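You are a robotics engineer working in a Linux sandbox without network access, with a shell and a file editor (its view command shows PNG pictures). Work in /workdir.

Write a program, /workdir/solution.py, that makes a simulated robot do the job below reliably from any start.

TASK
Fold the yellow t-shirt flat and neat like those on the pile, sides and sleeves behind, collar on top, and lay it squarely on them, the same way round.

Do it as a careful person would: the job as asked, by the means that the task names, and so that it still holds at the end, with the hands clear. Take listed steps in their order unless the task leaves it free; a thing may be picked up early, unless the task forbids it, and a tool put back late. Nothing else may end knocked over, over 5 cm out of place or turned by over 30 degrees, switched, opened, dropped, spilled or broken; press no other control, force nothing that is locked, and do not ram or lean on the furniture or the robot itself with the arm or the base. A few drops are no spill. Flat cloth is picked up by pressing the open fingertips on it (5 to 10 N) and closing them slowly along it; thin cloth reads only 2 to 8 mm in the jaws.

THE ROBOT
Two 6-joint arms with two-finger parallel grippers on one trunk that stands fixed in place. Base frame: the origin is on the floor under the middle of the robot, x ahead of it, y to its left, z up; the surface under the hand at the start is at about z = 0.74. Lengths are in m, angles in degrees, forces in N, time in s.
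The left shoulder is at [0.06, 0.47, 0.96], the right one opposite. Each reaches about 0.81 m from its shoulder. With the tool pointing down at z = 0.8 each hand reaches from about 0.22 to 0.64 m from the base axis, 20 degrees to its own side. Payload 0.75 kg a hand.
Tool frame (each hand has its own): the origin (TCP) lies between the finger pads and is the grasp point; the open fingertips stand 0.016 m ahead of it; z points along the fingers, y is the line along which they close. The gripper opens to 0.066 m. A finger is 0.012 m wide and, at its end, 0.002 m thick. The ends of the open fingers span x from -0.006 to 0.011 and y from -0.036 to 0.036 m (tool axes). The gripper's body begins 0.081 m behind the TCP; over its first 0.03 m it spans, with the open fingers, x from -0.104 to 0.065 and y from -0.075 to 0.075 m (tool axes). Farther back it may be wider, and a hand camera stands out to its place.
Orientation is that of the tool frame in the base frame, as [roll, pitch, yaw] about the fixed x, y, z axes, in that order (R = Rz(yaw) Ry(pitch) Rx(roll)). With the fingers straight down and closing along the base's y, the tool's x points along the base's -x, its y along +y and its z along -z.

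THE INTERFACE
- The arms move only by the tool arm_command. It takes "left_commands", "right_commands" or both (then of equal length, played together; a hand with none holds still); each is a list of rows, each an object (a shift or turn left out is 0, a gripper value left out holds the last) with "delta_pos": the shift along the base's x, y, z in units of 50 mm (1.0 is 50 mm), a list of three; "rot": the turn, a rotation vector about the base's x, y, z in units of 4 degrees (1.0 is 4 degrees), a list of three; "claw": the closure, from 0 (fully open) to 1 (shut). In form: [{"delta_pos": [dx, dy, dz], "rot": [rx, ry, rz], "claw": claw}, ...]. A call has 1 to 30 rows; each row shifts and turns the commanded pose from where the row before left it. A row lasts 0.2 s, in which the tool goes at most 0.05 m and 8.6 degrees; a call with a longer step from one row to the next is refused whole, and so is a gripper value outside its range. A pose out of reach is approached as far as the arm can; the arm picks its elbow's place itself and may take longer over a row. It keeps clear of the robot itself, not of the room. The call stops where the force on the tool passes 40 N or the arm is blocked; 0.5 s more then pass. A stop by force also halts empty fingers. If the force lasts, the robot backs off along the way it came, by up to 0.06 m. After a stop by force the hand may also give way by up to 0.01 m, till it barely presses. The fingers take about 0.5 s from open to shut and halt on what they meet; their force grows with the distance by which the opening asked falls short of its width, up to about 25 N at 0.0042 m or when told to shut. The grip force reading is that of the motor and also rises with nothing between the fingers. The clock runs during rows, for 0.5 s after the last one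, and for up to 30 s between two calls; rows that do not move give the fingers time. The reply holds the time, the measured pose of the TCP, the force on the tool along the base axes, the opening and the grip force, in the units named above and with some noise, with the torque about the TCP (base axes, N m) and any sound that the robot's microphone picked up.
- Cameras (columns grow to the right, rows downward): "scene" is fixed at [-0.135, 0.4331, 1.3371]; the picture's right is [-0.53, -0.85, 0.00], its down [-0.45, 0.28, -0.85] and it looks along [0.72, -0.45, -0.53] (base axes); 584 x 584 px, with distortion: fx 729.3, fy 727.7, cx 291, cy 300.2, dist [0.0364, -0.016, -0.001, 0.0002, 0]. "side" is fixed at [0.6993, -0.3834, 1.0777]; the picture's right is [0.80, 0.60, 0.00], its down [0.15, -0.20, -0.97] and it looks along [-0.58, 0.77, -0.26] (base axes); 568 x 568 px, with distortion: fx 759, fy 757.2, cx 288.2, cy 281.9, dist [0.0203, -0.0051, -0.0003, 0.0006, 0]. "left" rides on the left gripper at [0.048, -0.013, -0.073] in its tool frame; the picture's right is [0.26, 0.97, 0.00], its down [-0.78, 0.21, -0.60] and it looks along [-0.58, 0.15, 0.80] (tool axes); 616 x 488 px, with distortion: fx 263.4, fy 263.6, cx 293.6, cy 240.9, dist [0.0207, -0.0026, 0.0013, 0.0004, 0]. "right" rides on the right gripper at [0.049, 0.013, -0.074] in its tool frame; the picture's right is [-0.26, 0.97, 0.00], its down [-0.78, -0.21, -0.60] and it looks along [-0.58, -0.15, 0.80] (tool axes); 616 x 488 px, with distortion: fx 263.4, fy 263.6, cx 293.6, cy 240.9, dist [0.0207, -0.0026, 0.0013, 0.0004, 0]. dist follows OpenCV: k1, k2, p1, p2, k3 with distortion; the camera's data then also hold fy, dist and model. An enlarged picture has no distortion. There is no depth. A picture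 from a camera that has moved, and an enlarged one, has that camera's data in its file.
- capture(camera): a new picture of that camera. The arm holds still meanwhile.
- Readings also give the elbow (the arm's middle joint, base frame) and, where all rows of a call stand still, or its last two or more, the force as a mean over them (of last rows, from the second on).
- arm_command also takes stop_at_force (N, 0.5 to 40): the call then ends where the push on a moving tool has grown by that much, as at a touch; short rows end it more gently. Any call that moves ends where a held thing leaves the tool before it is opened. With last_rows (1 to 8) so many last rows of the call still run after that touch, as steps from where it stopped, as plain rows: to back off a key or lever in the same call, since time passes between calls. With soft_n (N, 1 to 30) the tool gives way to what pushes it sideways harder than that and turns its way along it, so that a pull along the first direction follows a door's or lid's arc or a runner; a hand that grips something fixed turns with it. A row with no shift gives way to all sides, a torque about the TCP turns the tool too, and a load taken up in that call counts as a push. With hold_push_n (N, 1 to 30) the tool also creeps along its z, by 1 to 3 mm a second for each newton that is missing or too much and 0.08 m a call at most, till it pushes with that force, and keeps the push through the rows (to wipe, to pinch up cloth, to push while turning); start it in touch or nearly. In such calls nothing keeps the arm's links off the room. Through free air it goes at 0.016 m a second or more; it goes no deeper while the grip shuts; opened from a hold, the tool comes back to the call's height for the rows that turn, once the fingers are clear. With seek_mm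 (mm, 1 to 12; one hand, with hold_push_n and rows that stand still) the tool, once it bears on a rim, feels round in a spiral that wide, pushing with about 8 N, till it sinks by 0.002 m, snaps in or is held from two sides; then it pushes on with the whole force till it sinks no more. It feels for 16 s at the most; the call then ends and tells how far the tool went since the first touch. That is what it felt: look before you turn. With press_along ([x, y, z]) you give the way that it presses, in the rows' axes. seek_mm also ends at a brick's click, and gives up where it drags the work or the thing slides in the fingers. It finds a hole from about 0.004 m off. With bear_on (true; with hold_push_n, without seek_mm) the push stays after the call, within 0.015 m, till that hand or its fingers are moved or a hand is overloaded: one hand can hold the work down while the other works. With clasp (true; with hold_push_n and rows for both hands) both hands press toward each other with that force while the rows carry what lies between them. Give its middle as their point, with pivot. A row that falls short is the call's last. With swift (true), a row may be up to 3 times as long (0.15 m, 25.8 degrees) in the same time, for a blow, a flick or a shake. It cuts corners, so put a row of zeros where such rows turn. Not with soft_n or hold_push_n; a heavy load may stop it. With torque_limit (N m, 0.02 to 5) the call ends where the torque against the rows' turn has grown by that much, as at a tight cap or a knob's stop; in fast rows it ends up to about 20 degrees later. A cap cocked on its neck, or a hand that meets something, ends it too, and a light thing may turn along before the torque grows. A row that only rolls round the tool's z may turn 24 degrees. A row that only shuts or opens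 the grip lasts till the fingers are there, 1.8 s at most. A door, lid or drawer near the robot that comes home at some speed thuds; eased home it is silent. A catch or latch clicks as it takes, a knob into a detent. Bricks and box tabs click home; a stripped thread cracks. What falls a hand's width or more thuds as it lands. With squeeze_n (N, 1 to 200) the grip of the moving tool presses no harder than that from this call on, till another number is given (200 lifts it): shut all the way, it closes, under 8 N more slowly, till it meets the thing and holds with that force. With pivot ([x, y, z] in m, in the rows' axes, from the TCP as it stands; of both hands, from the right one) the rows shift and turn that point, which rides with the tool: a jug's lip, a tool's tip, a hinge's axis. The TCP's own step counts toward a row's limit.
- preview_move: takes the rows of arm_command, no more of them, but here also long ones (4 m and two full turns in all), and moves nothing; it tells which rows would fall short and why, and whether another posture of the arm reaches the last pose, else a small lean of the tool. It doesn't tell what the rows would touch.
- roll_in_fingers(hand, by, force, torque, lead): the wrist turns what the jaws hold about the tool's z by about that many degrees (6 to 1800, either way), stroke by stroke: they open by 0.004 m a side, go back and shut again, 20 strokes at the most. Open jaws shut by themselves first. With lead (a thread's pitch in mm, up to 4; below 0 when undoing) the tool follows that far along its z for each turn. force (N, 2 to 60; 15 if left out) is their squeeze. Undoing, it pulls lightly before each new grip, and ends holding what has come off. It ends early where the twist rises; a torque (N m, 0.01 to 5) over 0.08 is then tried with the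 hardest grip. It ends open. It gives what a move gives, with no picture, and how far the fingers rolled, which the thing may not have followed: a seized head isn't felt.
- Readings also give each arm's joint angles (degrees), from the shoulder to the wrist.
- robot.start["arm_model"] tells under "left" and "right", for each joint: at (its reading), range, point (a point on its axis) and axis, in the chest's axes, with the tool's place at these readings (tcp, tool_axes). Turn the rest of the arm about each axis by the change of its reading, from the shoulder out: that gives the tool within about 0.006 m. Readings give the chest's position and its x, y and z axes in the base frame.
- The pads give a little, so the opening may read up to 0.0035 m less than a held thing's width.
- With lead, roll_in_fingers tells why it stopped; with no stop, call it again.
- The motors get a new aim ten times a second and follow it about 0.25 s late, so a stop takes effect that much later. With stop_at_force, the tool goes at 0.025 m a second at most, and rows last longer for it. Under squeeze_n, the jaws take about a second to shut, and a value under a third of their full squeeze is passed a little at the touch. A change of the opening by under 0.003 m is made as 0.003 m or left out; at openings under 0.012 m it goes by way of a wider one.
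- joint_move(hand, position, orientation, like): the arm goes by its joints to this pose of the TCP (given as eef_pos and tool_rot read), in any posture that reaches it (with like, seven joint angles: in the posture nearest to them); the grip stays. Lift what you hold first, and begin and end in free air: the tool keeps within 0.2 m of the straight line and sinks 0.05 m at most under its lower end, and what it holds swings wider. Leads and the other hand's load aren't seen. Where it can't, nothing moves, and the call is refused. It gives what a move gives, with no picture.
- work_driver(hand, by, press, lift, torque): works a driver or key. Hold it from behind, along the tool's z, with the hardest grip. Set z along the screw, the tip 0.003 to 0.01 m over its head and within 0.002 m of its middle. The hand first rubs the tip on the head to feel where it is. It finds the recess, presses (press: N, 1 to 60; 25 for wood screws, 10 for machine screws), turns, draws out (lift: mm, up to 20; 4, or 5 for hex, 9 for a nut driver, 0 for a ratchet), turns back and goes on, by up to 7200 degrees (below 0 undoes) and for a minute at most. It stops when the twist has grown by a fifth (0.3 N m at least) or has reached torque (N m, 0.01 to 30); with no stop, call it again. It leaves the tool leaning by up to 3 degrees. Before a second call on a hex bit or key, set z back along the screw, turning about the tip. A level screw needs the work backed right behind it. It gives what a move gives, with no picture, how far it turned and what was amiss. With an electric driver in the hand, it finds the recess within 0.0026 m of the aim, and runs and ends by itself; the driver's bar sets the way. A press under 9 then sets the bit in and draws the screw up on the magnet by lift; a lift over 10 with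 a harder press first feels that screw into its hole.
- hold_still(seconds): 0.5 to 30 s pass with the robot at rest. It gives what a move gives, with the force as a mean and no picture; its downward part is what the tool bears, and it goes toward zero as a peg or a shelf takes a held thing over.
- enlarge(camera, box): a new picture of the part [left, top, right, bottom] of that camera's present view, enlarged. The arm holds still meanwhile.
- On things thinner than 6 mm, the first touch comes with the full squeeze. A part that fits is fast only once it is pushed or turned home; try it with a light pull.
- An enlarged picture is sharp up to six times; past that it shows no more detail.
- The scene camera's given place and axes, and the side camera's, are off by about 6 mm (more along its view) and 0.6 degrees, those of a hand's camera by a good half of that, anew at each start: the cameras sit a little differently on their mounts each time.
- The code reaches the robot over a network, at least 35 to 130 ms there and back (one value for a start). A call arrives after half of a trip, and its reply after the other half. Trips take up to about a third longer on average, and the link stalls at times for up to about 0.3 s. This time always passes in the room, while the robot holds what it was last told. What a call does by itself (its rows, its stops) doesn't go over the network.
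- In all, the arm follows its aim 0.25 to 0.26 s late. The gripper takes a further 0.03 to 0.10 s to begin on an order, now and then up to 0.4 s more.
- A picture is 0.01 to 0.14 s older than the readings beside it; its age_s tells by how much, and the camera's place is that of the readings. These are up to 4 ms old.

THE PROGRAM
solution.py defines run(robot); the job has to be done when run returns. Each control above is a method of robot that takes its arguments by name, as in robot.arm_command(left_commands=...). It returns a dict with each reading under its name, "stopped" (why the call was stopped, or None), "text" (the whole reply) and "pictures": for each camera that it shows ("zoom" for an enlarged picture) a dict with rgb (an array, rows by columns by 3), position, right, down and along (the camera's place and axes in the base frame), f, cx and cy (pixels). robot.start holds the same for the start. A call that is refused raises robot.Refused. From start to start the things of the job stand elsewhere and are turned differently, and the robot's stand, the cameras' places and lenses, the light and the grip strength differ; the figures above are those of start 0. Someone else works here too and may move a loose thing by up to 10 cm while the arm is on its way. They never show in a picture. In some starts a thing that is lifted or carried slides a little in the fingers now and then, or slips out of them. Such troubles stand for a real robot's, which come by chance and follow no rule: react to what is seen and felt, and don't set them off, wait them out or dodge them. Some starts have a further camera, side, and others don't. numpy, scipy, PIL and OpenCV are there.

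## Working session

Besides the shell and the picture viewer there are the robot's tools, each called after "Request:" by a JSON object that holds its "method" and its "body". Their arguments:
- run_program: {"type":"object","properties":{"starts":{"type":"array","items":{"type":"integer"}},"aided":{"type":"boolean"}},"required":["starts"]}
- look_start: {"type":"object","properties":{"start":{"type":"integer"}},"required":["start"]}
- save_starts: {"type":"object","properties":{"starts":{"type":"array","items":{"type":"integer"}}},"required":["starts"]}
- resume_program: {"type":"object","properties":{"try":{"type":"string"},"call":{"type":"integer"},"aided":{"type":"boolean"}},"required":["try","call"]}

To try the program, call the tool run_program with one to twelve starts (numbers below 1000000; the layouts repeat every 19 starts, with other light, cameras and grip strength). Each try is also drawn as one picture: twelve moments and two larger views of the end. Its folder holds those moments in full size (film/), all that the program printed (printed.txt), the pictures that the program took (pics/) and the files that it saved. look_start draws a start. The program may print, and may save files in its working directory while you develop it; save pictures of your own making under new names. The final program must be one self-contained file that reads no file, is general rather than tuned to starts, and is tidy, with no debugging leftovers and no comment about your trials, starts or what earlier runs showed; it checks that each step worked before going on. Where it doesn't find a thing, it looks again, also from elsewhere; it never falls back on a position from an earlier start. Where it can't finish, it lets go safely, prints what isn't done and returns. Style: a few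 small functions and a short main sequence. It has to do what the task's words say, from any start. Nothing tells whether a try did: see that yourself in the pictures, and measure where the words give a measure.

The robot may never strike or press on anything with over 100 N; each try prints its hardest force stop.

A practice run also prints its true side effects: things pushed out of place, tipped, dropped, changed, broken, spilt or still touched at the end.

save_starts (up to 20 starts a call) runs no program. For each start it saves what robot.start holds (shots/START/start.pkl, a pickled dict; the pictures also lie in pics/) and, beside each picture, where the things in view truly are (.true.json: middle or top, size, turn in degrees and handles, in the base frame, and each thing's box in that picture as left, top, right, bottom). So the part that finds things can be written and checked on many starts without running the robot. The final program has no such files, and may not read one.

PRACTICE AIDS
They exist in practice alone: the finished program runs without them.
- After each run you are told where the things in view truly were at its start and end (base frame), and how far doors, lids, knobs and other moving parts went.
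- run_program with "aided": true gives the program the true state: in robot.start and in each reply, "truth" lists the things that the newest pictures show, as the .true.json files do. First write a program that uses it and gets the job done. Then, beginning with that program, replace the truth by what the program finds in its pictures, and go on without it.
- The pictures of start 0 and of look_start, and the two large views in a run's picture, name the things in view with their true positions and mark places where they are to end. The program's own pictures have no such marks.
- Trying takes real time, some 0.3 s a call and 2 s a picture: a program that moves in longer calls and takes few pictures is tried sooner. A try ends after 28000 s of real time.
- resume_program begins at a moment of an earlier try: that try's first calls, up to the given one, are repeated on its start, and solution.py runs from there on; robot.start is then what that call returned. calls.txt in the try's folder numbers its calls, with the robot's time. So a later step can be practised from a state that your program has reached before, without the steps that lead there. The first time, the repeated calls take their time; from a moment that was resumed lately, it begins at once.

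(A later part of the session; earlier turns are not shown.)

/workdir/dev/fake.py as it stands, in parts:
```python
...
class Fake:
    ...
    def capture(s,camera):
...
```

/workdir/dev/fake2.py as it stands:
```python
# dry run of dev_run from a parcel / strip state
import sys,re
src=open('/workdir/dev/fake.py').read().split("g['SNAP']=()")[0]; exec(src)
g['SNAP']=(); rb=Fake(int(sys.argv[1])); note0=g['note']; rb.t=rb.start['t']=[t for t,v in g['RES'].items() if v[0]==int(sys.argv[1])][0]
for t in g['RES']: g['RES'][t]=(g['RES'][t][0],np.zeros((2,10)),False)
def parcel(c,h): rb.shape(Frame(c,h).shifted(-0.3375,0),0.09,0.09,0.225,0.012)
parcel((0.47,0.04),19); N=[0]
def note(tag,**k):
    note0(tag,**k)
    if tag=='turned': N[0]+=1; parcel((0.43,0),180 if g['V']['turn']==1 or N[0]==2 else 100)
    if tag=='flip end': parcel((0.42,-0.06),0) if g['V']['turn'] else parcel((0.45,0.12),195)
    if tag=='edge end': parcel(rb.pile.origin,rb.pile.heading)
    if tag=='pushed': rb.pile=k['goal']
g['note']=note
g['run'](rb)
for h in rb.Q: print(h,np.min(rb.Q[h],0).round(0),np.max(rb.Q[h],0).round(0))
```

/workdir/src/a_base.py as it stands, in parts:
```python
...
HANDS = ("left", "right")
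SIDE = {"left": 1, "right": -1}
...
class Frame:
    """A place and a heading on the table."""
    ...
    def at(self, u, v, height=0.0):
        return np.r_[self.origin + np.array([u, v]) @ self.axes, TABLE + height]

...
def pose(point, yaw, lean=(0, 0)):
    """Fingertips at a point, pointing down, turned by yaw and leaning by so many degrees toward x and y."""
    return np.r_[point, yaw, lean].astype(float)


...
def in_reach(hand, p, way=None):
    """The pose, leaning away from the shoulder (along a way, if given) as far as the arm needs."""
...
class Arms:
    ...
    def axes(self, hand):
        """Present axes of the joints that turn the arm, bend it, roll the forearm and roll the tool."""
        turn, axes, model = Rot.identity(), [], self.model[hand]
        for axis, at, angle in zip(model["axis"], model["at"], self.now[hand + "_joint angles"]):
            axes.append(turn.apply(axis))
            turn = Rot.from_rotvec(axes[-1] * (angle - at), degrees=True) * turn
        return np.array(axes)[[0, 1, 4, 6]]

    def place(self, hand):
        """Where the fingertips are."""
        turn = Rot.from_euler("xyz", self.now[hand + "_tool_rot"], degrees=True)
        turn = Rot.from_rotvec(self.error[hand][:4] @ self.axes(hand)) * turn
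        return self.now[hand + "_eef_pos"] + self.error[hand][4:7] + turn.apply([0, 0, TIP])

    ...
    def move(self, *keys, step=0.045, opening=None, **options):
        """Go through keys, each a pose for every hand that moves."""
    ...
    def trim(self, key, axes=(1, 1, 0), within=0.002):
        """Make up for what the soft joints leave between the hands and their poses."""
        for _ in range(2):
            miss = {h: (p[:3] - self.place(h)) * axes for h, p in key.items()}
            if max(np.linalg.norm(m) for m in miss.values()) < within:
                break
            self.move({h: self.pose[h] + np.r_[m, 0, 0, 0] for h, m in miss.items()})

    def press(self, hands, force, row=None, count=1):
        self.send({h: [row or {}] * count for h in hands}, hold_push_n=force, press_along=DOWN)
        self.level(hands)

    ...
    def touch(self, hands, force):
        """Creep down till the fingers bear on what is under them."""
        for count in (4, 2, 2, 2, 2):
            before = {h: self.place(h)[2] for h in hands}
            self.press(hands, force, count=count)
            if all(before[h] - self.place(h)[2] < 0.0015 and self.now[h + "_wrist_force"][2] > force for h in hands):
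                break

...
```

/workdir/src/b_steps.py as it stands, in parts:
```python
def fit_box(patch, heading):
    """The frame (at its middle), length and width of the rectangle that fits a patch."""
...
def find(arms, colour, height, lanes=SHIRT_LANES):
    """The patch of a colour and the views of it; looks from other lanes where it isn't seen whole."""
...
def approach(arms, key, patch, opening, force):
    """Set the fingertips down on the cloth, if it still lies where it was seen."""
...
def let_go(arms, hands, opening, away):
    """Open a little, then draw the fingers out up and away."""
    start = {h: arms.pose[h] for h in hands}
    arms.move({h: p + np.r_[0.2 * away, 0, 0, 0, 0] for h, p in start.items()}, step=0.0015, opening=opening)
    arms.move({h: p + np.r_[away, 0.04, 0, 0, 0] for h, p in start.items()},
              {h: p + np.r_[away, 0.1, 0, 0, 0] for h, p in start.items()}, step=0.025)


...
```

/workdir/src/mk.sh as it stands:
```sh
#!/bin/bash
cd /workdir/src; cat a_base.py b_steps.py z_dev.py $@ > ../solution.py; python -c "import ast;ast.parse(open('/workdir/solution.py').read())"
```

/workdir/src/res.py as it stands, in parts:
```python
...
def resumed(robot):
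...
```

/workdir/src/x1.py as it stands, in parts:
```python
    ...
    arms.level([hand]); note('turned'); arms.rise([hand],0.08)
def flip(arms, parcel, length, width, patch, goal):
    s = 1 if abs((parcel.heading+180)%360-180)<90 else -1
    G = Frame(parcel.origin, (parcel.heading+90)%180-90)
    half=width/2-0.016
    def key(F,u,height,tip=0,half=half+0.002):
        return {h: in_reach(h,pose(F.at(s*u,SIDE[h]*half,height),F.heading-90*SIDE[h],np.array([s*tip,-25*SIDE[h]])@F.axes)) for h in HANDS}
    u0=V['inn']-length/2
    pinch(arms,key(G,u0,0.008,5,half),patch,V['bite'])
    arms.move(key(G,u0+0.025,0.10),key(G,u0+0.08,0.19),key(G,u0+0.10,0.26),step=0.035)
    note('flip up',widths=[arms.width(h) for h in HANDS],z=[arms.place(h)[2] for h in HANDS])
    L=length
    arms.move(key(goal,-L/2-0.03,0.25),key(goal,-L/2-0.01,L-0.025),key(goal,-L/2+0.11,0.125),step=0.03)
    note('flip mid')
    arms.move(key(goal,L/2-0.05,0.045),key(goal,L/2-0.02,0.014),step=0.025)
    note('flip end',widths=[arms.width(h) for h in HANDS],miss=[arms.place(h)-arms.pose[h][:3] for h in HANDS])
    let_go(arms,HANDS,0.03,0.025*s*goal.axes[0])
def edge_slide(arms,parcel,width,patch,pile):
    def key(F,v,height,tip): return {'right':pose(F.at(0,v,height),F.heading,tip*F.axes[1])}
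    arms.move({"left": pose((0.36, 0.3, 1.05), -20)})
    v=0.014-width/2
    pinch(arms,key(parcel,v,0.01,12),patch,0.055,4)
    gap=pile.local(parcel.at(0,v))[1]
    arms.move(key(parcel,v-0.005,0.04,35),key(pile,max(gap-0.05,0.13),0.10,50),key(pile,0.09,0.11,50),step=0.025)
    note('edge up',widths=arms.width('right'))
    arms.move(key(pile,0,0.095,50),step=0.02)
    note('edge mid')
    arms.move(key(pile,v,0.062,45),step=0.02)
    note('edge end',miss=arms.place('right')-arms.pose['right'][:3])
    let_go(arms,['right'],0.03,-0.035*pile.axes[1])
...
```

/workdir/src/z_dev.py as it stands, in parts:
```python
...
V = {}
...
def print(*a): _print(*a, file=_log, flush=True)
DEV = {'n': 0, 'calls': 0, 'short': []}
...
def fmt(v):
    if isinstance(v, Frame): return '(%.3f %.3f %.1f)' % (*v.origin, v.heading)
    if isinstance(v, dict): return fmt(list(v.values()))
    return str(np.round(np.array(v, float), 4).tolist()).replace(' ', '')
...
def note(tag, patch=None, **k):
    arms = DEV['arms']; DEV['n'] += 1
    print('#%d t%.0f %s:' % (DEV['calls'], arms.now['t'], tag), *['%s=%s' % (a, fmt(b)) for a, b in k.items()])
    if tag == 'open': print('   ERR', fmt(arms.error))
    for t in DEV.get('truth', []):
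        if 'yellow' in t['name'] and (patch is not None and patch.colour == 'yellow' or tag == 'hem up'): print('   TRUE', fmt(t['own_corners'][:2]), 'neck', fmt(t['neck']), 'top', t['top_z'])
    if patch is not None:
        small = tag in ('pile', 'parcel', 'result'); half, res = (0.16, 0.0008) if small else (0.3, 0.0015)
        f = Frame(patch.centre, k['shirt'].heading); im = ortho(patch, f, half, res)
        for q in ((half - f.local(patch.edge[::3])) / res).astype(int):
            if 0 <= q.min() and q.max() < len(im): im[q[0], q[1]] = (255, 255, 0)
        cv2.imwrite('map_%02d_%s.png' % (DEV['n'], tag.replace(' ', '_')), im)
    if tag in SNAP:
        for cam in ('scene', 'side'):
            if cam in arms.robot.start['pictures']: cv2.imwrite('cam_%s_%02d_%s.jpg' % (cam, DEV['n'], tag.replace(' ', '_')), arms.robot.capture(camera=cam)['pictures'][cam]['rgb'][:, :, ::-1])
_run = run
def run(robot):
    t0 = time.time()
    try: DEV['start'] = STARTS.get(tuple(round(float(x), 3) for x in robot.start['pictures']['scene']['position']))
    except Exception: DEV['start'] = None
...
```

```bash
cd /workdir; d=runs/023_start12; grep -v ERR $d/log.txt | sed 's/the arm would meet/MEET/g; s/out of reach, approached as far as the arm can//g' | cut -c1-200; cat > dev/show.py <<'E'
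import cv2,glob,numpy as np,sys
size=int(sys.argv[1]); c=int(sys.argv[2]); fs=[f for p in sys.argv[3:] for f in sorted(glob.glob('/workdir/runs/'+p))]
I=[]
for f in fs:
    im=cv2.resize(cv2.imread(f),(size,size),interpolation=cv2.INTER_AREA); cv2.putText(im,f.split('start')[1][:-4].replace('/map_',' ').replace('/cam_',' '),(3,12),0,0.42,(0,255,0),1); I.append(im)
I+=[I[0]*0]*(-len(I)%c)
cv2.imwrite('/workdir/pics/m.png',np.vstack([np.hstack(I[i:i+c]) for i in range(0,len(I),c)]))
E
python dev/show.py 350 4 '023*/map*parcel*' '023*/map*result*' '023*/cam_side*edge*'
```

```text
V {'turn': 1, 'after': 'slide', 'bite': 0.04, 'inn': 0.008}
resumed 12 135.8 135.8 []
V {'turn': 0, 'after': 'push', 'bite': 0.04, 'inn': 0.012}
PROBE 0 (0.42, 0) 0.15 cams in 0 every row is in reach
PROBE 0 (0.42, 0) 0.15 cams in 10 every row is in reach
PROBE 0 (0.42, 0) 0.15 same 10 every row is in reach
PROBE 0 (0.42, 0) 0.15 same- 10 every row is in reach
PROBE 0 (0.42, 0) 0.15 motors in 20 every row is in reach
PROBE 0 (0.42, 0) 0.135 cams in 0 every row is in reach
PROBE 0 (0.42, 0) 0.135 cams in 10 every row is in reach
PROBE 0 (0.42, 0) 0.135 same 10 every row is in reach
PROBE 0 (0.42, 0) 0.135 same- 10 every row is in reach
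PROBE 0 (0.42, 0) 0.135 motors in 20 every row is in reach
PROBE -65 (0.44, 0.06) 0.15 cams in 0 left hand would fall short: row 1 (row 1: the arm is stretched; short by 0.035 m and 8.0 degrees; another posture of the arm reaches the last pose) right hand wou
PROBE -65 (0.44, 0.06) 0.15 cams in 10 left hand would fall short: row 1 (row 1: the arm is stretched; short by 0.032 m and 7.0 degrees; another posture of the arm reaches the last pose) right hand wo
PROBE -65 (0.44, 0.06) 0.15 same 10 left hand would fall short: row 1 (row 1: the arm is stretched; short by 0.033 m and 7.0 degrees; another posture of the arm reaches the last pose)
PROBE -65 (0.44, 0.06) 0.15 same- 10 left hand would fall short: row 1, 2 (row 1: the arm is stretched; short by 0.043 m and 25.0 degrees; another posture of the arm reaches the last pose) right hand 
PROBE -65 (0.44, 0.06) 0.15 motors in 20 left hand would fall short: row 1, 2 (row 1: the arm is stretched; short by 0.028 m and 16.0 degrees; another posture of the arm reaches the last pose)
PROBE -65 (0.44, 0.06) 0.135 cams in 0 left hand would fall short: row 1 (row 1: the arm is stretched; short by 0.036 m and 8.0 degrees; another posture of the arm reaches the last pose) right hand wo
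PROBE -65 (0.44, 0.06) 0.135 cams in 10 left hand would fall short: row 1 (row 1: the arm is stretched; short by 0.033 m and 7.0 degrees; another posture of the arm reaches the last pose) right hand w
PROBE -65 (0.44, 0.06) 0.135 same 10 left hand would fall short: row 1 (row 1: the arm is stretched; short by 0.033 m and 7.0 degrees; another posture of the arm reaches the last pose) right hand woul
PROBE -65 (0.44, 0.06) 0.135 same- 10 left hand would fall short: row 1, 2 (row 1: the arm is stretched; short by 0.043 m and 25.0 degrees; another posture of the arm reaches the last pose) right hand
PROBE -65 (0.44, 0.06) 0.135 motors in 20 left hand would fall short: row 1, 2 (row 1: the arm is stretched; short by 0.028 m and 16.0 degrees; another posture of the arm reaches the last pose)
PROBE -65 (0.36, 0.17) 0.15 cams in 0 right hand would fall short: row 1, 2 (row 1: joint 6 at its end (1 is at the shoulder); short by 0.064 m and 43.0 degrees; another posture of the arm reaches the
PROBE -65 (0.36, 0.17) 0.15 cams in 10 right hand would fall short: row 1, 2 (row 1: joint 6 at its end (1 is at the shoulder); short by 0.066 m and 44.0 degrees; no clear posture reaches the last pos
PROBE -65 (0.36, 0.17) 0.15 same 10 right hand would fall short: row 1 (row 1: the arm is stretched; short by 0.037 m and 4.0 degrees; another posture of the arm reaches the last pose)
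PROBE -65 (0.36, 0.17) 0.15 same- 10 right hand would fall short: row 1, 2 (row 1: joint 6 at its end (1 is at the shoulder); short by 0.066 m and 44.0 degrees; no clear posture reaches the last pose 
PROBE -65 (0.36, 0.17) 0.15 motors in 20 right hand would fall short: row 1 (row 1: the arm is stretched; short by 0.033 m and 4.0 degrees; another posture of the arm reaches the last pose)
PROBE -65 (0.36, 0.17) 0.135 cams in 0 right hand would fall short: row 1, 2 (row 1: joint 6 at its end (1 is at the shoulder); short by 0.064 m and 42.0 degrees; another posture of the arm reaches th
PROBE -65 (0.36, 0.17) 0.135 cams in 10 right hand would fall short: row 1, 2 (row 1: joint 6 at its end (1 is at the shoulder); short by 0.065 m and 43.0 degrees; no clear posture reaches the last po
PROBE -65 (0.36, 0.17) 0.135 same 10 right hand would fall short: row 1 (row 1: the arm is stretched; short by 0.042 m and 4.0 degrees; another posture of the arm reaches the last pose)
PROBE -65 (0.36, 0.17) 0.135 same- 10 right hand would fall short: row 1, 2 (row 1: joint 6 at its end (1 is at the shoulder); short by 0.065 m and 43.0 degrees; no clear posture reaches the last pose
PROBE -65 (0.36, 0.17) 0.135 motors in 20 right hand would fall short: row 1 (row 1: the arm is stretched; short by 0.025 m and 3.0 degrees; another posture of the arm reaches the last pose)
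PROBE 0 (0.28, -0.15) 0.15 cams in 0 left hand would fall short: row 1, 2 (row 1: the arm is stretched; short by 0.035 m and 13.0 degrees; another posture of the arm reaches the last pose)
PROBE 0 (0.28, -0.15) 0.15 cams in 10 every row is in reach
PROBE 0 (0.28, -0.15) 0.15 same 10 every row is in reach
PROBE 0 (0.28, -0.15) 0.15 same- 10 every row is in reach
PROBE 0 (0.28, -0.15) 0.15 motors in 20 every row is in reach
PROBE 0 (0.28, -0.15) 0.135 cams in 0 left hand would fall short: row 1, 2 (row 1: the arm is stretched; short by 0.033 m and 12.0 degrees; another posture of the arm reaches the last pose)
PROBE 0 (0.28, -0.15) 0.135 cams in 10 left hand would fall short: row 1 (row 1: the arm is stretched; short by 0.01 m and 4.0 degrees; another posture of the arm reaches the last pose)
PROBE 0 (0.28, -0.15) 0.135 same 10 left hand would fall short: row 1 (row 1: the arm is stretched; short by 0.01 m and 4.0 degrees; another posture of the arm reaches the last pose)
PROBE 0 (0.28, -0.15) 0.135 same- 10 every row is in reach
PROBE 0 (0.28, -0.15) 0.135 motors in 20 every row is in reach
PROBE 10 (0.5, -0.13) 0.15 cams in 0 left hand would fall short: row 1 (row 1: the arm is stretched; short by 0.02 m and 8.0 degrees; another posture of the arm reaches the last pose)
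PROBE 10 (0.5, -0.13) 0.15 cams in 10 left hand would fall short: row 1 (row 1: the arm is stretched; short by 0.022 m and 8.0 degrees; another posture of the arm reaches the last pose)
PROBE 10 (0.5, -0.13) 0.15 same 10 left hand would fall short: row 1 (row 1: the arm is stretched; short by 0.022 m and 8.0 degrees; another posture of the arm reaches the last pose)
PROBE 10 (0.5, -0.13) 0.15 same- 10 left hand would fall short: row 1 (row 1: the arm is stretched; short by 0.025 m and 6.0 degrees; another posture of the arm reaches the last pose)
PROBE 10 (0.5, -0.13) 0.15 motors in 20 left hand would fall short: row 1 (row 1: the arm is stretched; short by 0.016 m and 4.0 degrees; another posture of the arm reaches the last pose)
PROBE 10 (0.5, -0.13) 0.135 cams in 0 left hand would fall short: row 1 (row 1: the arm is stretched; short by 0.018 m and 7.0 degrees; another posture of the arm reaches the last pose)
PROBE 10 (0.5, -0.13) 0.135 cams in 10 left hand would fall short: row 1 (row 1: the arm is stretched; short by 0.021 m and 8.0 degrees; another posture of the arm reaches the last pose)
PROBE 10 (0.5, -0.13) 0.135 same 10 left hand would fall short: row 1 (row 1: the arm is stretched; short by 0.021 m and 8.0 degrees; another posture of the arm reaches the last pose)
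PROBE 10 (0.5, -0.13) 0.135 same- 10 left hand would fall short: row 1 (row 1: the arm is stretched; short by 0.022 m and 5.0 degrees; another posture of the arm reaches the last pose)
PROBE 10 (0.5, -0.13) 0.135 motors in 20 left hand would fall short: row 1 (row 1: the arm is stretched; short by 0.022 m and 5.0 degrees; another posture of the arm reaches the last pose)
#9 t142 parcel: shirt=(0.478 0.030 24.6) length=0.2105 width=0.1817
   TRUE [[0.574,0.058,0.746],[0.542,0.119,0.755]] neck [0.579,0.068,0.742] top 0.78
#21 t165 parcel: shirt=(0.476 0.031 24.1) length=0.2103 width=0.1876
   TRUE [[0.575,0.054,0.744],[0.543,0.12,0.753]] neck [0.579,0.065,0.742] top 0.776
#31 t176 pinch: widths=[0.0049,0.004] miss=[[0.0049,-0.0017,-0.0007],[0.0018,0.0014,-0.0026]]
#32 t179 flip up: widths=[0.0047,0.0038] z=[0.9773,0.9743]
#35 t182 flip mid:
#38 t184 flip end: widths=[0.0049,0.0038] miss=[[-0.0106,-0.0014,0.0003],[-0.0107,-0.0004,-0.0037]]
#51 t194 parcel: shirt=(0.417 -0.033 195.4) length=0.2268 width=0.2025
   TRUE [[0.358,-0.11,0.747],[0.339,0.059,0.762]] neck [0.31,-0.068,0.742] top 0.776
#60 t208 pile: shirt=(0.427 -0.477 24.9) length=0.2086 width=0.1747 misfit=[0.0055,0.0074] fit=(0.422 -0.458 24.3) folds=[0.1066,0.0681,-0.2283]
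   PILE [([0.433, -0.473, 0.771], -66.0), ([0.43, -0.472, 0.75], -68.0)]
#69 t213 parcel: shirt=(0.428 -0.032 19.9) length=0.2287 width=0.2065
   TRUE [[0.373,-0.111,0.746],[0.345,0.057,0.762]] neck [0.325,-0.075,0.742] top 0.781
#78 t224 pinch: widths=[0.0047] miss=[[0.0013,0.0026,-0.0027]]
#79 t228 edge up: widths=0.0046
#82 t230 edge mid:
#85 t231 edge end: miss=[-0.0044,0.0028,-0.0011]
#95 t239 result: shirt=(0.429 -0.479 25.8) length=0.2032 width=0.2091 off=[0.0003,-0.003] turn=0.8913
   TRUE [[0.388,-0.533,0.79],[0.324,-0.391,0.761]] neck [0.339,-0.534,0.783] top 0.833
   PILE [([0.433, -0.473, 0.771], -66.0), ([0.43, -0.472, 0.75], -68.0)]
wall 507
```

View /workdir/pics/m.png

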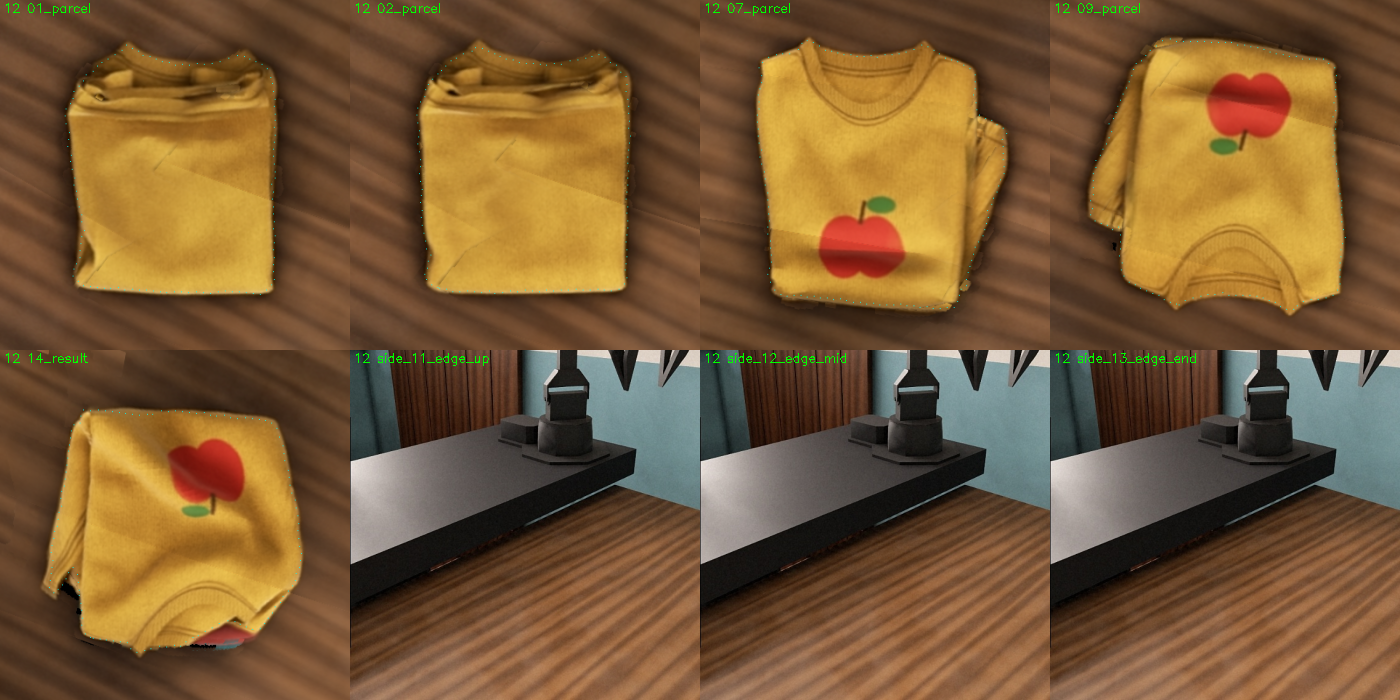

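```bash
cd /workdir && python - <<'E'
import re
p='src/z_dev.py'; s=open(p).read()
s=s.replace("""[:, :, ::-1])
_run = run""","""[:, :, ::-1])
    if tag in HAND_SNAP:
        for cam in HANDS: cv2.imwrite('cam_%s_%02d_%s.jpg' % (cam, DEV['n'], tag.replace(' ', '_')), arms.robot.capture(camera=cam)['pictures'][cam]['rgb'][30:330, 150:450, ::-1])
HAND_SNAP = ()
_run = run""")
open(p,'w').write(s)
E
cat > src/x2.py <<'E'
def variants(n): return dict(clamp='side',bite=0.045,inn=0.013,back=0.06,lean=25)
SNAP=('flip up','flip mid','flip end'); HAND_SNAP=('pinch','flip up','touch')
def flip2(arms, parcel, length, width, patch, goal):
    s = -1 if abs((parcel.heading+180)%360-180)<90 else 1     # way of travel in the hands' frame
    G = Frame(parcel.origin, (parcel.heading+90)%180-90)
    side=V['clamp']=='side'
    half=width/2-(V['inn'] if side else 0.016)
    def key(F,u,height,roll,lean,tip=0,half=half+0.002):
        yaw=(-180*roll if s<0 else 180*roll-180) if side else -90
        return {h: in_reach(h,pose(F.at(s*u,SIDE[h]*half,height),F.heading+yaw*SIDE[h],np.array([s*tip,-lean*SIDE[h]])@F.axes)) for h in HANDS}
    u0=V['back']-0.01-length/2
    k=key(G,u0,0.012,0,V['lean'],0 if side else 10,half)
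    approach(arms,k,patch,V['bite'],5); note('touch',z=[arms.place(h)[2] for h in HANDS])
    arms.press(k,5,{'claw':1}); note('pinch',widths=[arms.width(h) for h in HANDS],miss=[arms.place(h)-k[h][:3] for h in k])
    R=length+0.01-V['back']; A=35 if side else 25
    arms.move(key(G,u0+0.02,0.08,0.2,A),key(G,u0+0.07,0.16,0.4,A),key(G,u0+0.09,R+0.06,0.5,A),step=0.035)
    note('flip up',widths=[arms.width(h) for h in HANDS],z=[arms.place(h)[2] for h in HANDS])
    L=length
    arms.move(key(goal,-L/2-0.02,R+0.03,0.5,A),key(goal,-L/2+0.01,R-0.005,0.55,A),key(goal,-L/2+0.6*R,0.7*R,0.75,A),step=0.03)
    note('flip mid')
    arms.move(key(goal,R-L/2-0.015,0.05,0.95,A),key(goal,R-L/2,0.018,1,A),step=0.025)
    note('flip end',widths=[arms.width(h) for h in HANDS],miss=[arms.place(h)-arms.pose[h][:3] for h in HANDS])
    if side:
        arms.move(key(goal,R-L/2,0.02,1,A,half=half+0.006),step=0.0015,opening=0.03)
        arms.move(key(goal,R-L/2,0.03,1,A,half=half+0.045),key(goal,R-L/2,0.12,1,A,half=half+0.06),step=0.02)
    else: let_go(arms,HANDS,0.03,0.025*s*goal.axes[0])
def dev_run(robot):
    arms=resumed(robot)
    def parcel_of(heading):
        patch,_=find(arms,'yellow',0.012); box,length,width=fit_box(patch,heading); note('parcel',shirt=box,length=length,width=width,patch=patch); return box,length,width,patch
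    box,length,width,patch=parcel_of(19)
    flip2(arms,box,length,width,patch,Frame((0.43,0.03),15))
    box,length,width,patch=parcel_of(190)
E
src/mk.sh res.py x2.py; cd dev; sed -i "s/g\['SNAP'\]=(); rb=Fake/g['SNAP']=g['HAND_SNAP']=(); rb=Fake/; s/if g\['V'\]\['turn'\] else/if g['V'].get('turn') else/" fake2.py; python fake2.py 12 | tail -8; grep -A12 Traceback /tmp/fk/log.txt | tail -6
```

```text
   IK right [ 0.41  -0.113  0.801] [  33.   37.   95.   48.   47. -195.] 0.0
   IK right [ 0.411 -0.116  0.819] [  33.   35.   95.   46.   49. -193.] 0.0
   IK right [ 0.412 -0.119  0.837] [  32.   32.   95.   45.   51. -191.] 0.0
   IK right [ 0.412 -0.122  0.855] [  32.   30.   94.   43.   53. -189.] 0.0
   IK right [ 0.413 -0.125  0.873] [  31.   28.   94.   42.   55. -188.] 0.0
   IK right [ 0.41  -0.124  0.882] [  32.   27.   93.   40.   56. -178.] 0.0
left [  26.    3.   46.   -4.   17. -209.] [ 45.  42. 126.  90. 112.  37.]
right [  31.   18.   45.   -5.   44. -197.] [ 51.  65.  95.  50. 111.  46.]
```

```bash
cd /workdir && sed -i 's/yaw=(-180\*roll if s<0 else 180\*roll-180) if side else -90/yaw=(-140*roll if s<0 else 140*roll) if side else -90/' src/x2.py && src/mk.sh res.py x2.py; cd dev;  python fake2.py 12 | tail -5; grep -A12 Traceback /tmp/fk/log.txt | tail -6
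```

```text
left [  26.    3.   46.   -4.   17. -168.] [ 45.  42. 126.  89. 112.  37.]
right [  31.   18.   45.   -5.   44. -157.] [ 51.  65.  95.  50. 111.  46.]
```

Request:
{"method": "resume_program", "body": {"try": "020_start12", "call": 142, "aided": true}}

```text
start 12: the program ran to its end; ended at 173 s after 44 calls; force stops 0; side effects: none; picture: runs/024_start12/film.png
truly, at the start (base frame, m): yellow t-shirt middle [0.414, -0.043, 0.742], its own corners (two of the hem, then the upper outer ends) [[0.186, 0.128, 0.742], [0.179, -0.205, 0.742], [0.524, -0.298, 0.743], [0.534, 0.207, 0.743]], the middle of its top edge [0.617, -0.047, 0.742], 100% lying open; folded red t-shirt middle [0.433, -0.473, 0.771], turned -66.0 degrees; folded teal t-shirt middle [0.43, -0.472, 0.75], turned -68.0 degrees
truly, at the end (base frame, m): yellow t-shirt middle [0.458, 0.018, 0.756], its own corners (two of the hem, then the upper outer ends) [[0.425, -0.021, 0.808], [0.326, 0.043, 0.756], [0.457, -0.05, 0.757], [0.547, 0.015, 0.745]], the middle of its top edge [0.562, -0.062, 0.75], 33% lying open
```

```bash
cd /workdir; d=runs/024_start12; grep -v ERR $d/log.txt | cut -c1-200;  python dev/show.py 350 4 '024*/map*parcel*' '024*/cam_left*' '024*/cam_right*' '024*/cam_side*'  '024*/cam_scene*up*'
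```

```text
V {'clamp': 'side', 'bite': 0.045, 'inn': 0.013, 'back': 0.06, 'lean': 25}
resumed 12 135.8 135.8 []
V {'clamp': 'side', 'bite': 0.045, 'inn': 0.013, 'back': 0.06, 'lean': 25}
#9 t140 parcel: shirt=(0.478 0.030 24.7) length=0.2101 width=0.1816
   TRUE [[0.574,0.058,0.746],[0.542,0.119,0.755]] neck [0.579,0.068,0.742] top 0.78
#17 t148 touch: z=[0.7528,0.7554]
#20 t153 pinch: widths=[0.0047,0.0036] miss=[[0.0014,-0.0034,-0.0023],[0.0003,0.0022,-0.0048]]
#23 t156 flip up: widths=[0.0044,0.0027] z=[0.9408,0.9332]
#28 t160 flip mid:
#31 t162 flip end: widths=[0.0044,0.0023] miss=[[-0.0051,-0.001,0.001],[-0.0071,-0.0009,-0.0017]]
#44 t173 parcel: shirt=(0.450 0.016 215.7) length=0.1847 width=0.278
   TRUE [[0.425,-0.021,0.808],[0.326,0.043,0.756]] neck [0.562,-0.062,0.75] top 0.822
wall 192
```

View /workdir/pics/m.png

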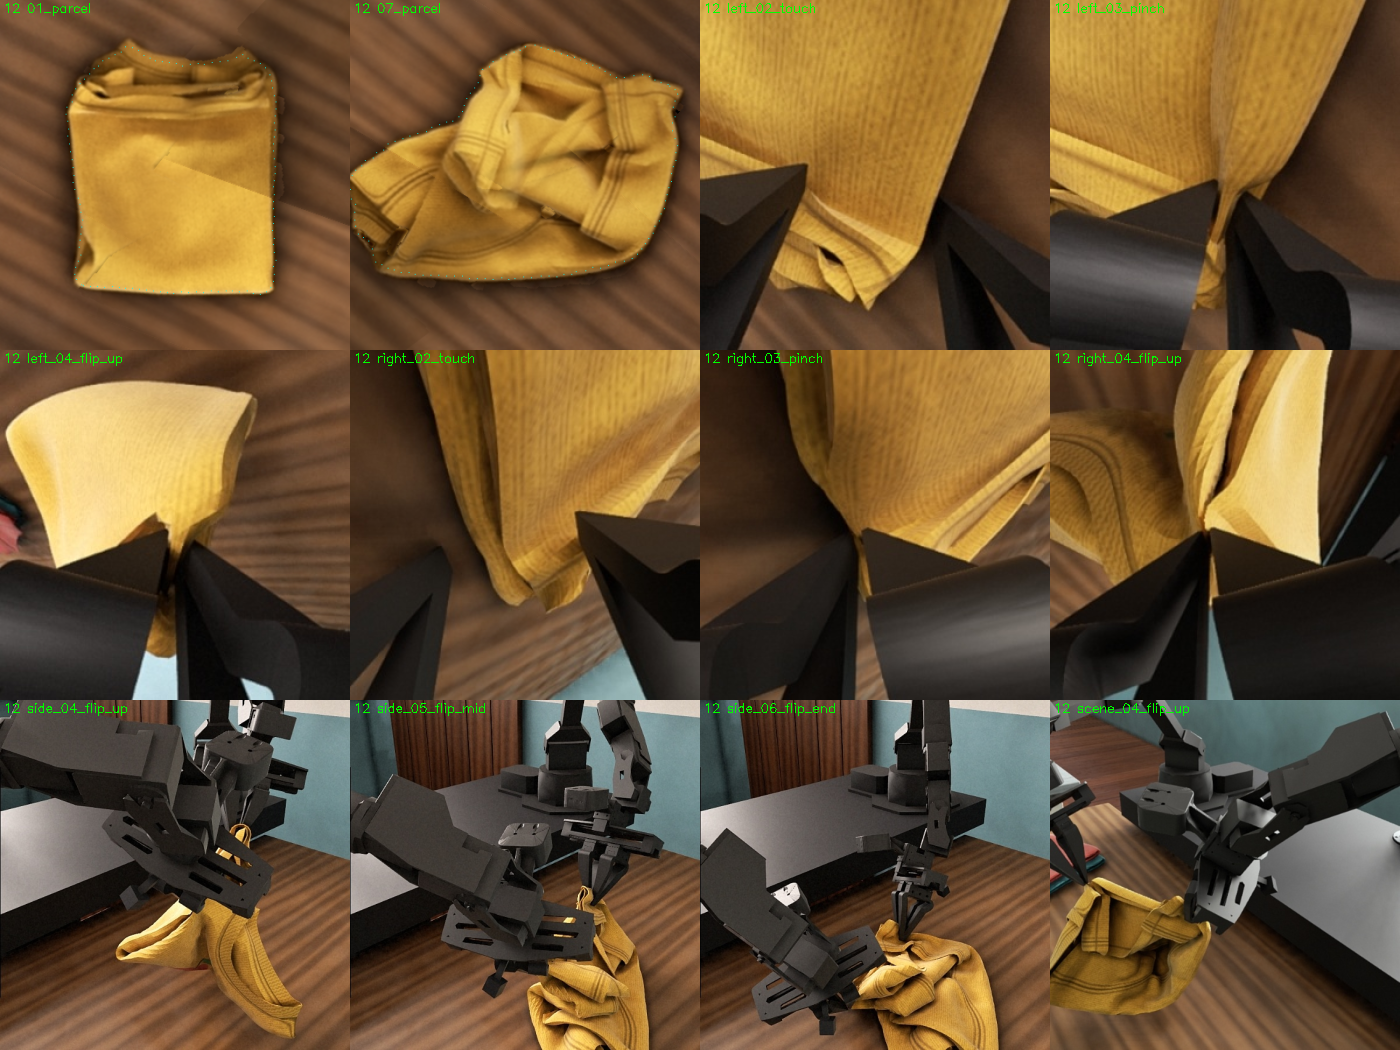

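```bash
cd /workdir && ls runs/022_start12/film | tail -4; python - <<'E'
import cv2,glob,numpy as np
fs=sorted(glob.glob('runs/022_start12/film/*'))[-3:]
cv2.imwrite('pics/m.png',np.hstack([cv2.resize(cv2.imread(f),(480,480)) for f in fs]))
E
grep -n "force" runs/022_start12/printed.txt | head -3
```

```text
08_154s.png
09_160s.png
10_178s.png
11_204s.png
1:EXC Interrupted('stopped in row 21 (right hand): the force on the tool passed its limit at 40 N (the rea
```

View /workdir/pics/m.png

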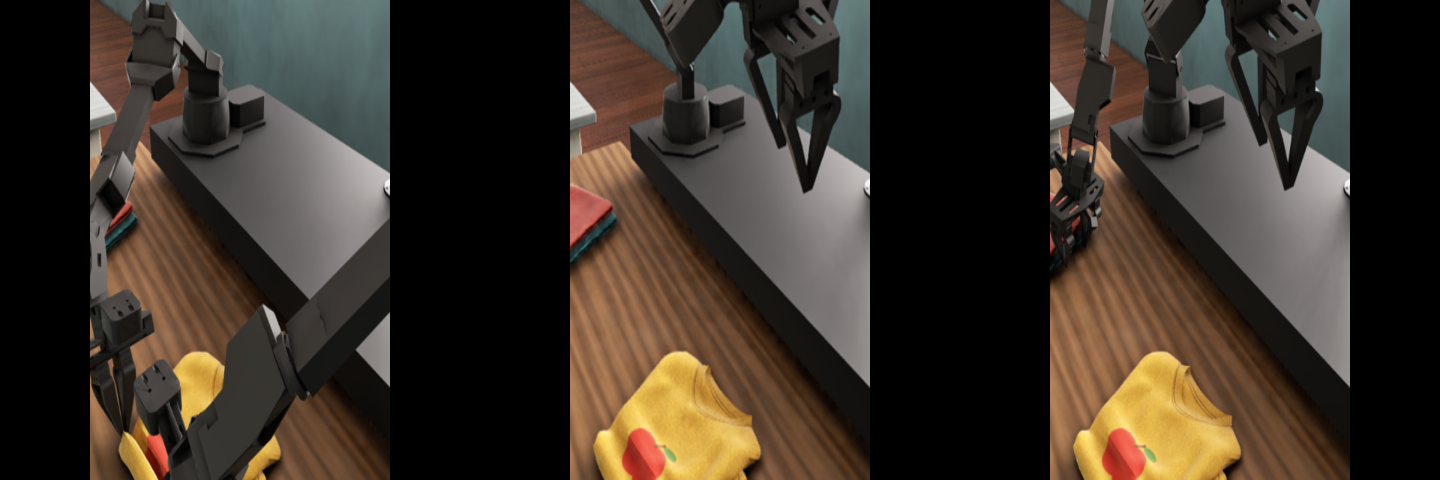

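```bash
cd /workdir && python - <<'E'
p='src/z_dev.py'; s=open(p).read()
a=s.index("    for t in DEV.get('truth', []):"); b=s.index("    if patch is not None:\n        small")
tr=s[a:b]; s=s[:a]+s[b:]
s=s.replace("HAND_SNAP = ()\n","""    for t in DEV.get('truth', []):
        if 'yellow' in t['name'] and (patch is not None and patch.colour == 'yellow' or tag in SNAP): print('   TRUE', fmt(t['own_corners'][:2]), 'gap %.3f' % np.linalg.norm(np.subtract(*t['own_corners'][:2])), 'sl', fmt(t['own_corners'][2:]), 'neck', fmt(t['neck']), 'top', t['top_z'])
    if tag in ('pile', 'result'): print('   PILE', [(t['centre'][:2], t['yaw'] + 90) for t in DEV.get('truth', []) if 'folded' in t['name']])
HAND_SNAP = ()
""")
open(p,'w').write(s)
E
python - <<'E'
s=open('/workdir/src/x1.py').read()
flip=s[s.index('def flip('):s.index('def edge_slide')]
open('/workdir/src/x3.py','w').write('''
def variants(n): return dict(bite=0.04,inn=0.012)
SNAP=('flip up','flip mid','flip end'); HAND_SNAP=('flip up',)
'''+flip+'''
def dev_run(robot):
    arms=resumed(robot)
    def parcel_of(heading):
        patch,_=find(arms,'yellow',0.012); box,length,width=fit_box(patch,heading); note('parcel',shirt=box,length=length,width=width,patch=patch); return box,length,width,patch
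    box,length,width,patch=parcel_of(19)
    def key(u,height,out=0): return {h: in_reach(h,pose(box.at(u,SIDE[h]*(width/2-0.008+out),height),box.heading,-30*SIDE[h]*box.axes[1])) for h in HANDS}
    for u in (0.055,0.025):
        k=key(u,0.012); arms.move(key(u,0.05),opening=0.035); arms.move(key(u,0.016)); arms.trim(k); arms.touch(k,5)
        arms.press(k,5,{'claw':1}); note('pinch',widths=[arms.width(h) for h in HANDS])
        arms.move(key(u,0.008,0.004),step=0.002,opening=0.03); arms.move(key(u,0.02,0.03),key(u,0.06,0.03),step=0.02)
    box,length,width,patch=parcel_of(19)
    flip(arms,box,length,width,patch,Frame((0.43,0.03),15))
    box,length,width,patch=parcel_of(190)
''')
E
src/mk.sh res.py x3.py; cd dev;  python fake2.py 12 | tail -5; grep -A12 Traceback /tmp/fk/log.txt | tail -6
```

```text
left [ 28.   4.  46.  -4.  14. -64.] [ 58.  44. 109.  49. 112.  31.]
right [ 31.  12.  45.  -5.  39. -92.] [ 51.  66.  92.  40. 111.  46.]
```

Request:
{"method": "resume_program", "body": {"try": "020_start12", "call": 142, "aided": true}}

```text
start 12: the program ran to its end; ended at 155 s after 21 calls; force stops 1, the hardest at 40 N; side effects: vt shirt is still touched; picture: runs/025_start12/film.png
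truly, at the start (base frame, m): yellow t-shirt middle [0.414, -0.043, 0.742], its own corners (two of the hem, then the upper outer ends) [[0.186, 0.128, 0.742], [0.179, -0.205, 0.742], [0.524, -0.298, 0.743], [0.534, 0.207, 0.743]], the middle of its top edge [0.617, -0.047, 0.742], 100% lying open; folded red t-shirt middle [0.433, -0.473, 0.771], turned -66.0 degrees; folded teal t-shirt middle [0.43, -0.472, 0.75], turned -68.0 degrees
truly, at the end (base frame, m): yellow t-shirt middle [0.471, 0.031, 0.751], its own corners (two of the hem, then the upper outer ends) [[0.574, 0.063, 0.744], [0.54, 0.125, 0.756], [0.513, -0.023, 0.75], [0.476, 0.104, 0.745]], the middle of its top edge [0.579, 0.067, 0.742], 28% lying open; folded teal t-shirt middle [0.43, -0.472, 0.75], turned -68.0 degrees; folded red t-shirt middle [0.433, -0.473, 0.771], turned -66.0 degrees
EXC Interrupted('stopped in row 1 (right hand): the force on the tool passed its limit at 40 N (the read
```

```bash
cd /workdir; d=runs/025_start12; grep -v ERR $d/log.txt | cut -c1-200;  python dev/show.py 350 4 '025*/map*parcel*' '025*/cam_left*' '025*/cam_side*'  '025*/cam_scene*up*'
```

```text
V {'bite': 0.04, 'inn': 0.012}
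resumed 12 135.8 135.8 []
V {'bite': 0.04, 'inn': 0.012}
#9 t140 parcel: shirt=(0.478 0.030 24.7) length=0.2101 width=0.1816
   TRUE [[0.574,0.058,0.746],[0.542,0.119,0.755]] gap 0.069 sl [[0.513,-0.024,0.753],[0.475,0.105,0.746]] neck [0.579,0.068,0.742] top 0.78
#16 t149 pinch: widths=[0.0038,0.0]
   NOTE stops so far: 1, the hardest at 40 N
   NOTE stopped in row 1 (right hand): the force on the tool passed its limit at 40 N (the readings are from after the stop); the commanded pose is now the measured one
Traceback (most recent call last):
  File "solution.py", line 695, in run
    try: (dev_run if 'dev_run' in globals() else _run)(robot)
         ~~~~~~~~~~~~~~~~~~~~~~~~~~~~~~~~~~~~~~~~~~~~~^^^^^^^
  File "solution.py", line 736, in dev_run
    k=key(u,0.012); arms.move(key(u,0.05),opening=0.035); arms.move(key(u,0.016)); arms.trim(k); arms.touch(k,5)
                                                                                   ~~~~~~~~~^^^
  File "solution.py", line 165, in trim
    self.move({h: self.pose[h] + np.r_[m, 0, 0, 0] for h, m in miss.items()})
    ~~~~~~~~~^^^^^^^^^^^^^^^^^^^^^^^^^^^^^^^^^^^^^^^^^^^^^^^^^^^^^^^^^^^^^^^^
  File "solution.py", line 157, in move
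    self.send({h: r[i:i + 30] for h, r in rows.items()}, **options)
    ~~~~~~~~~^^^^^^^^^^^^^^^^^^^^^^^^^^^^^^^^^^^^^^^^^^^^^^^^^^^^^^
  File "solution.py", line 136, in send
    raise Interrupted(self.now["stopped"] or "a pose was out of reach")
<run_path>.Interrupted: stopped in row 1 (right hand): the force on the tool passed its limit at 40 N (the readings are from after the stop); the commanded pose is now the measured one

wall 190
```

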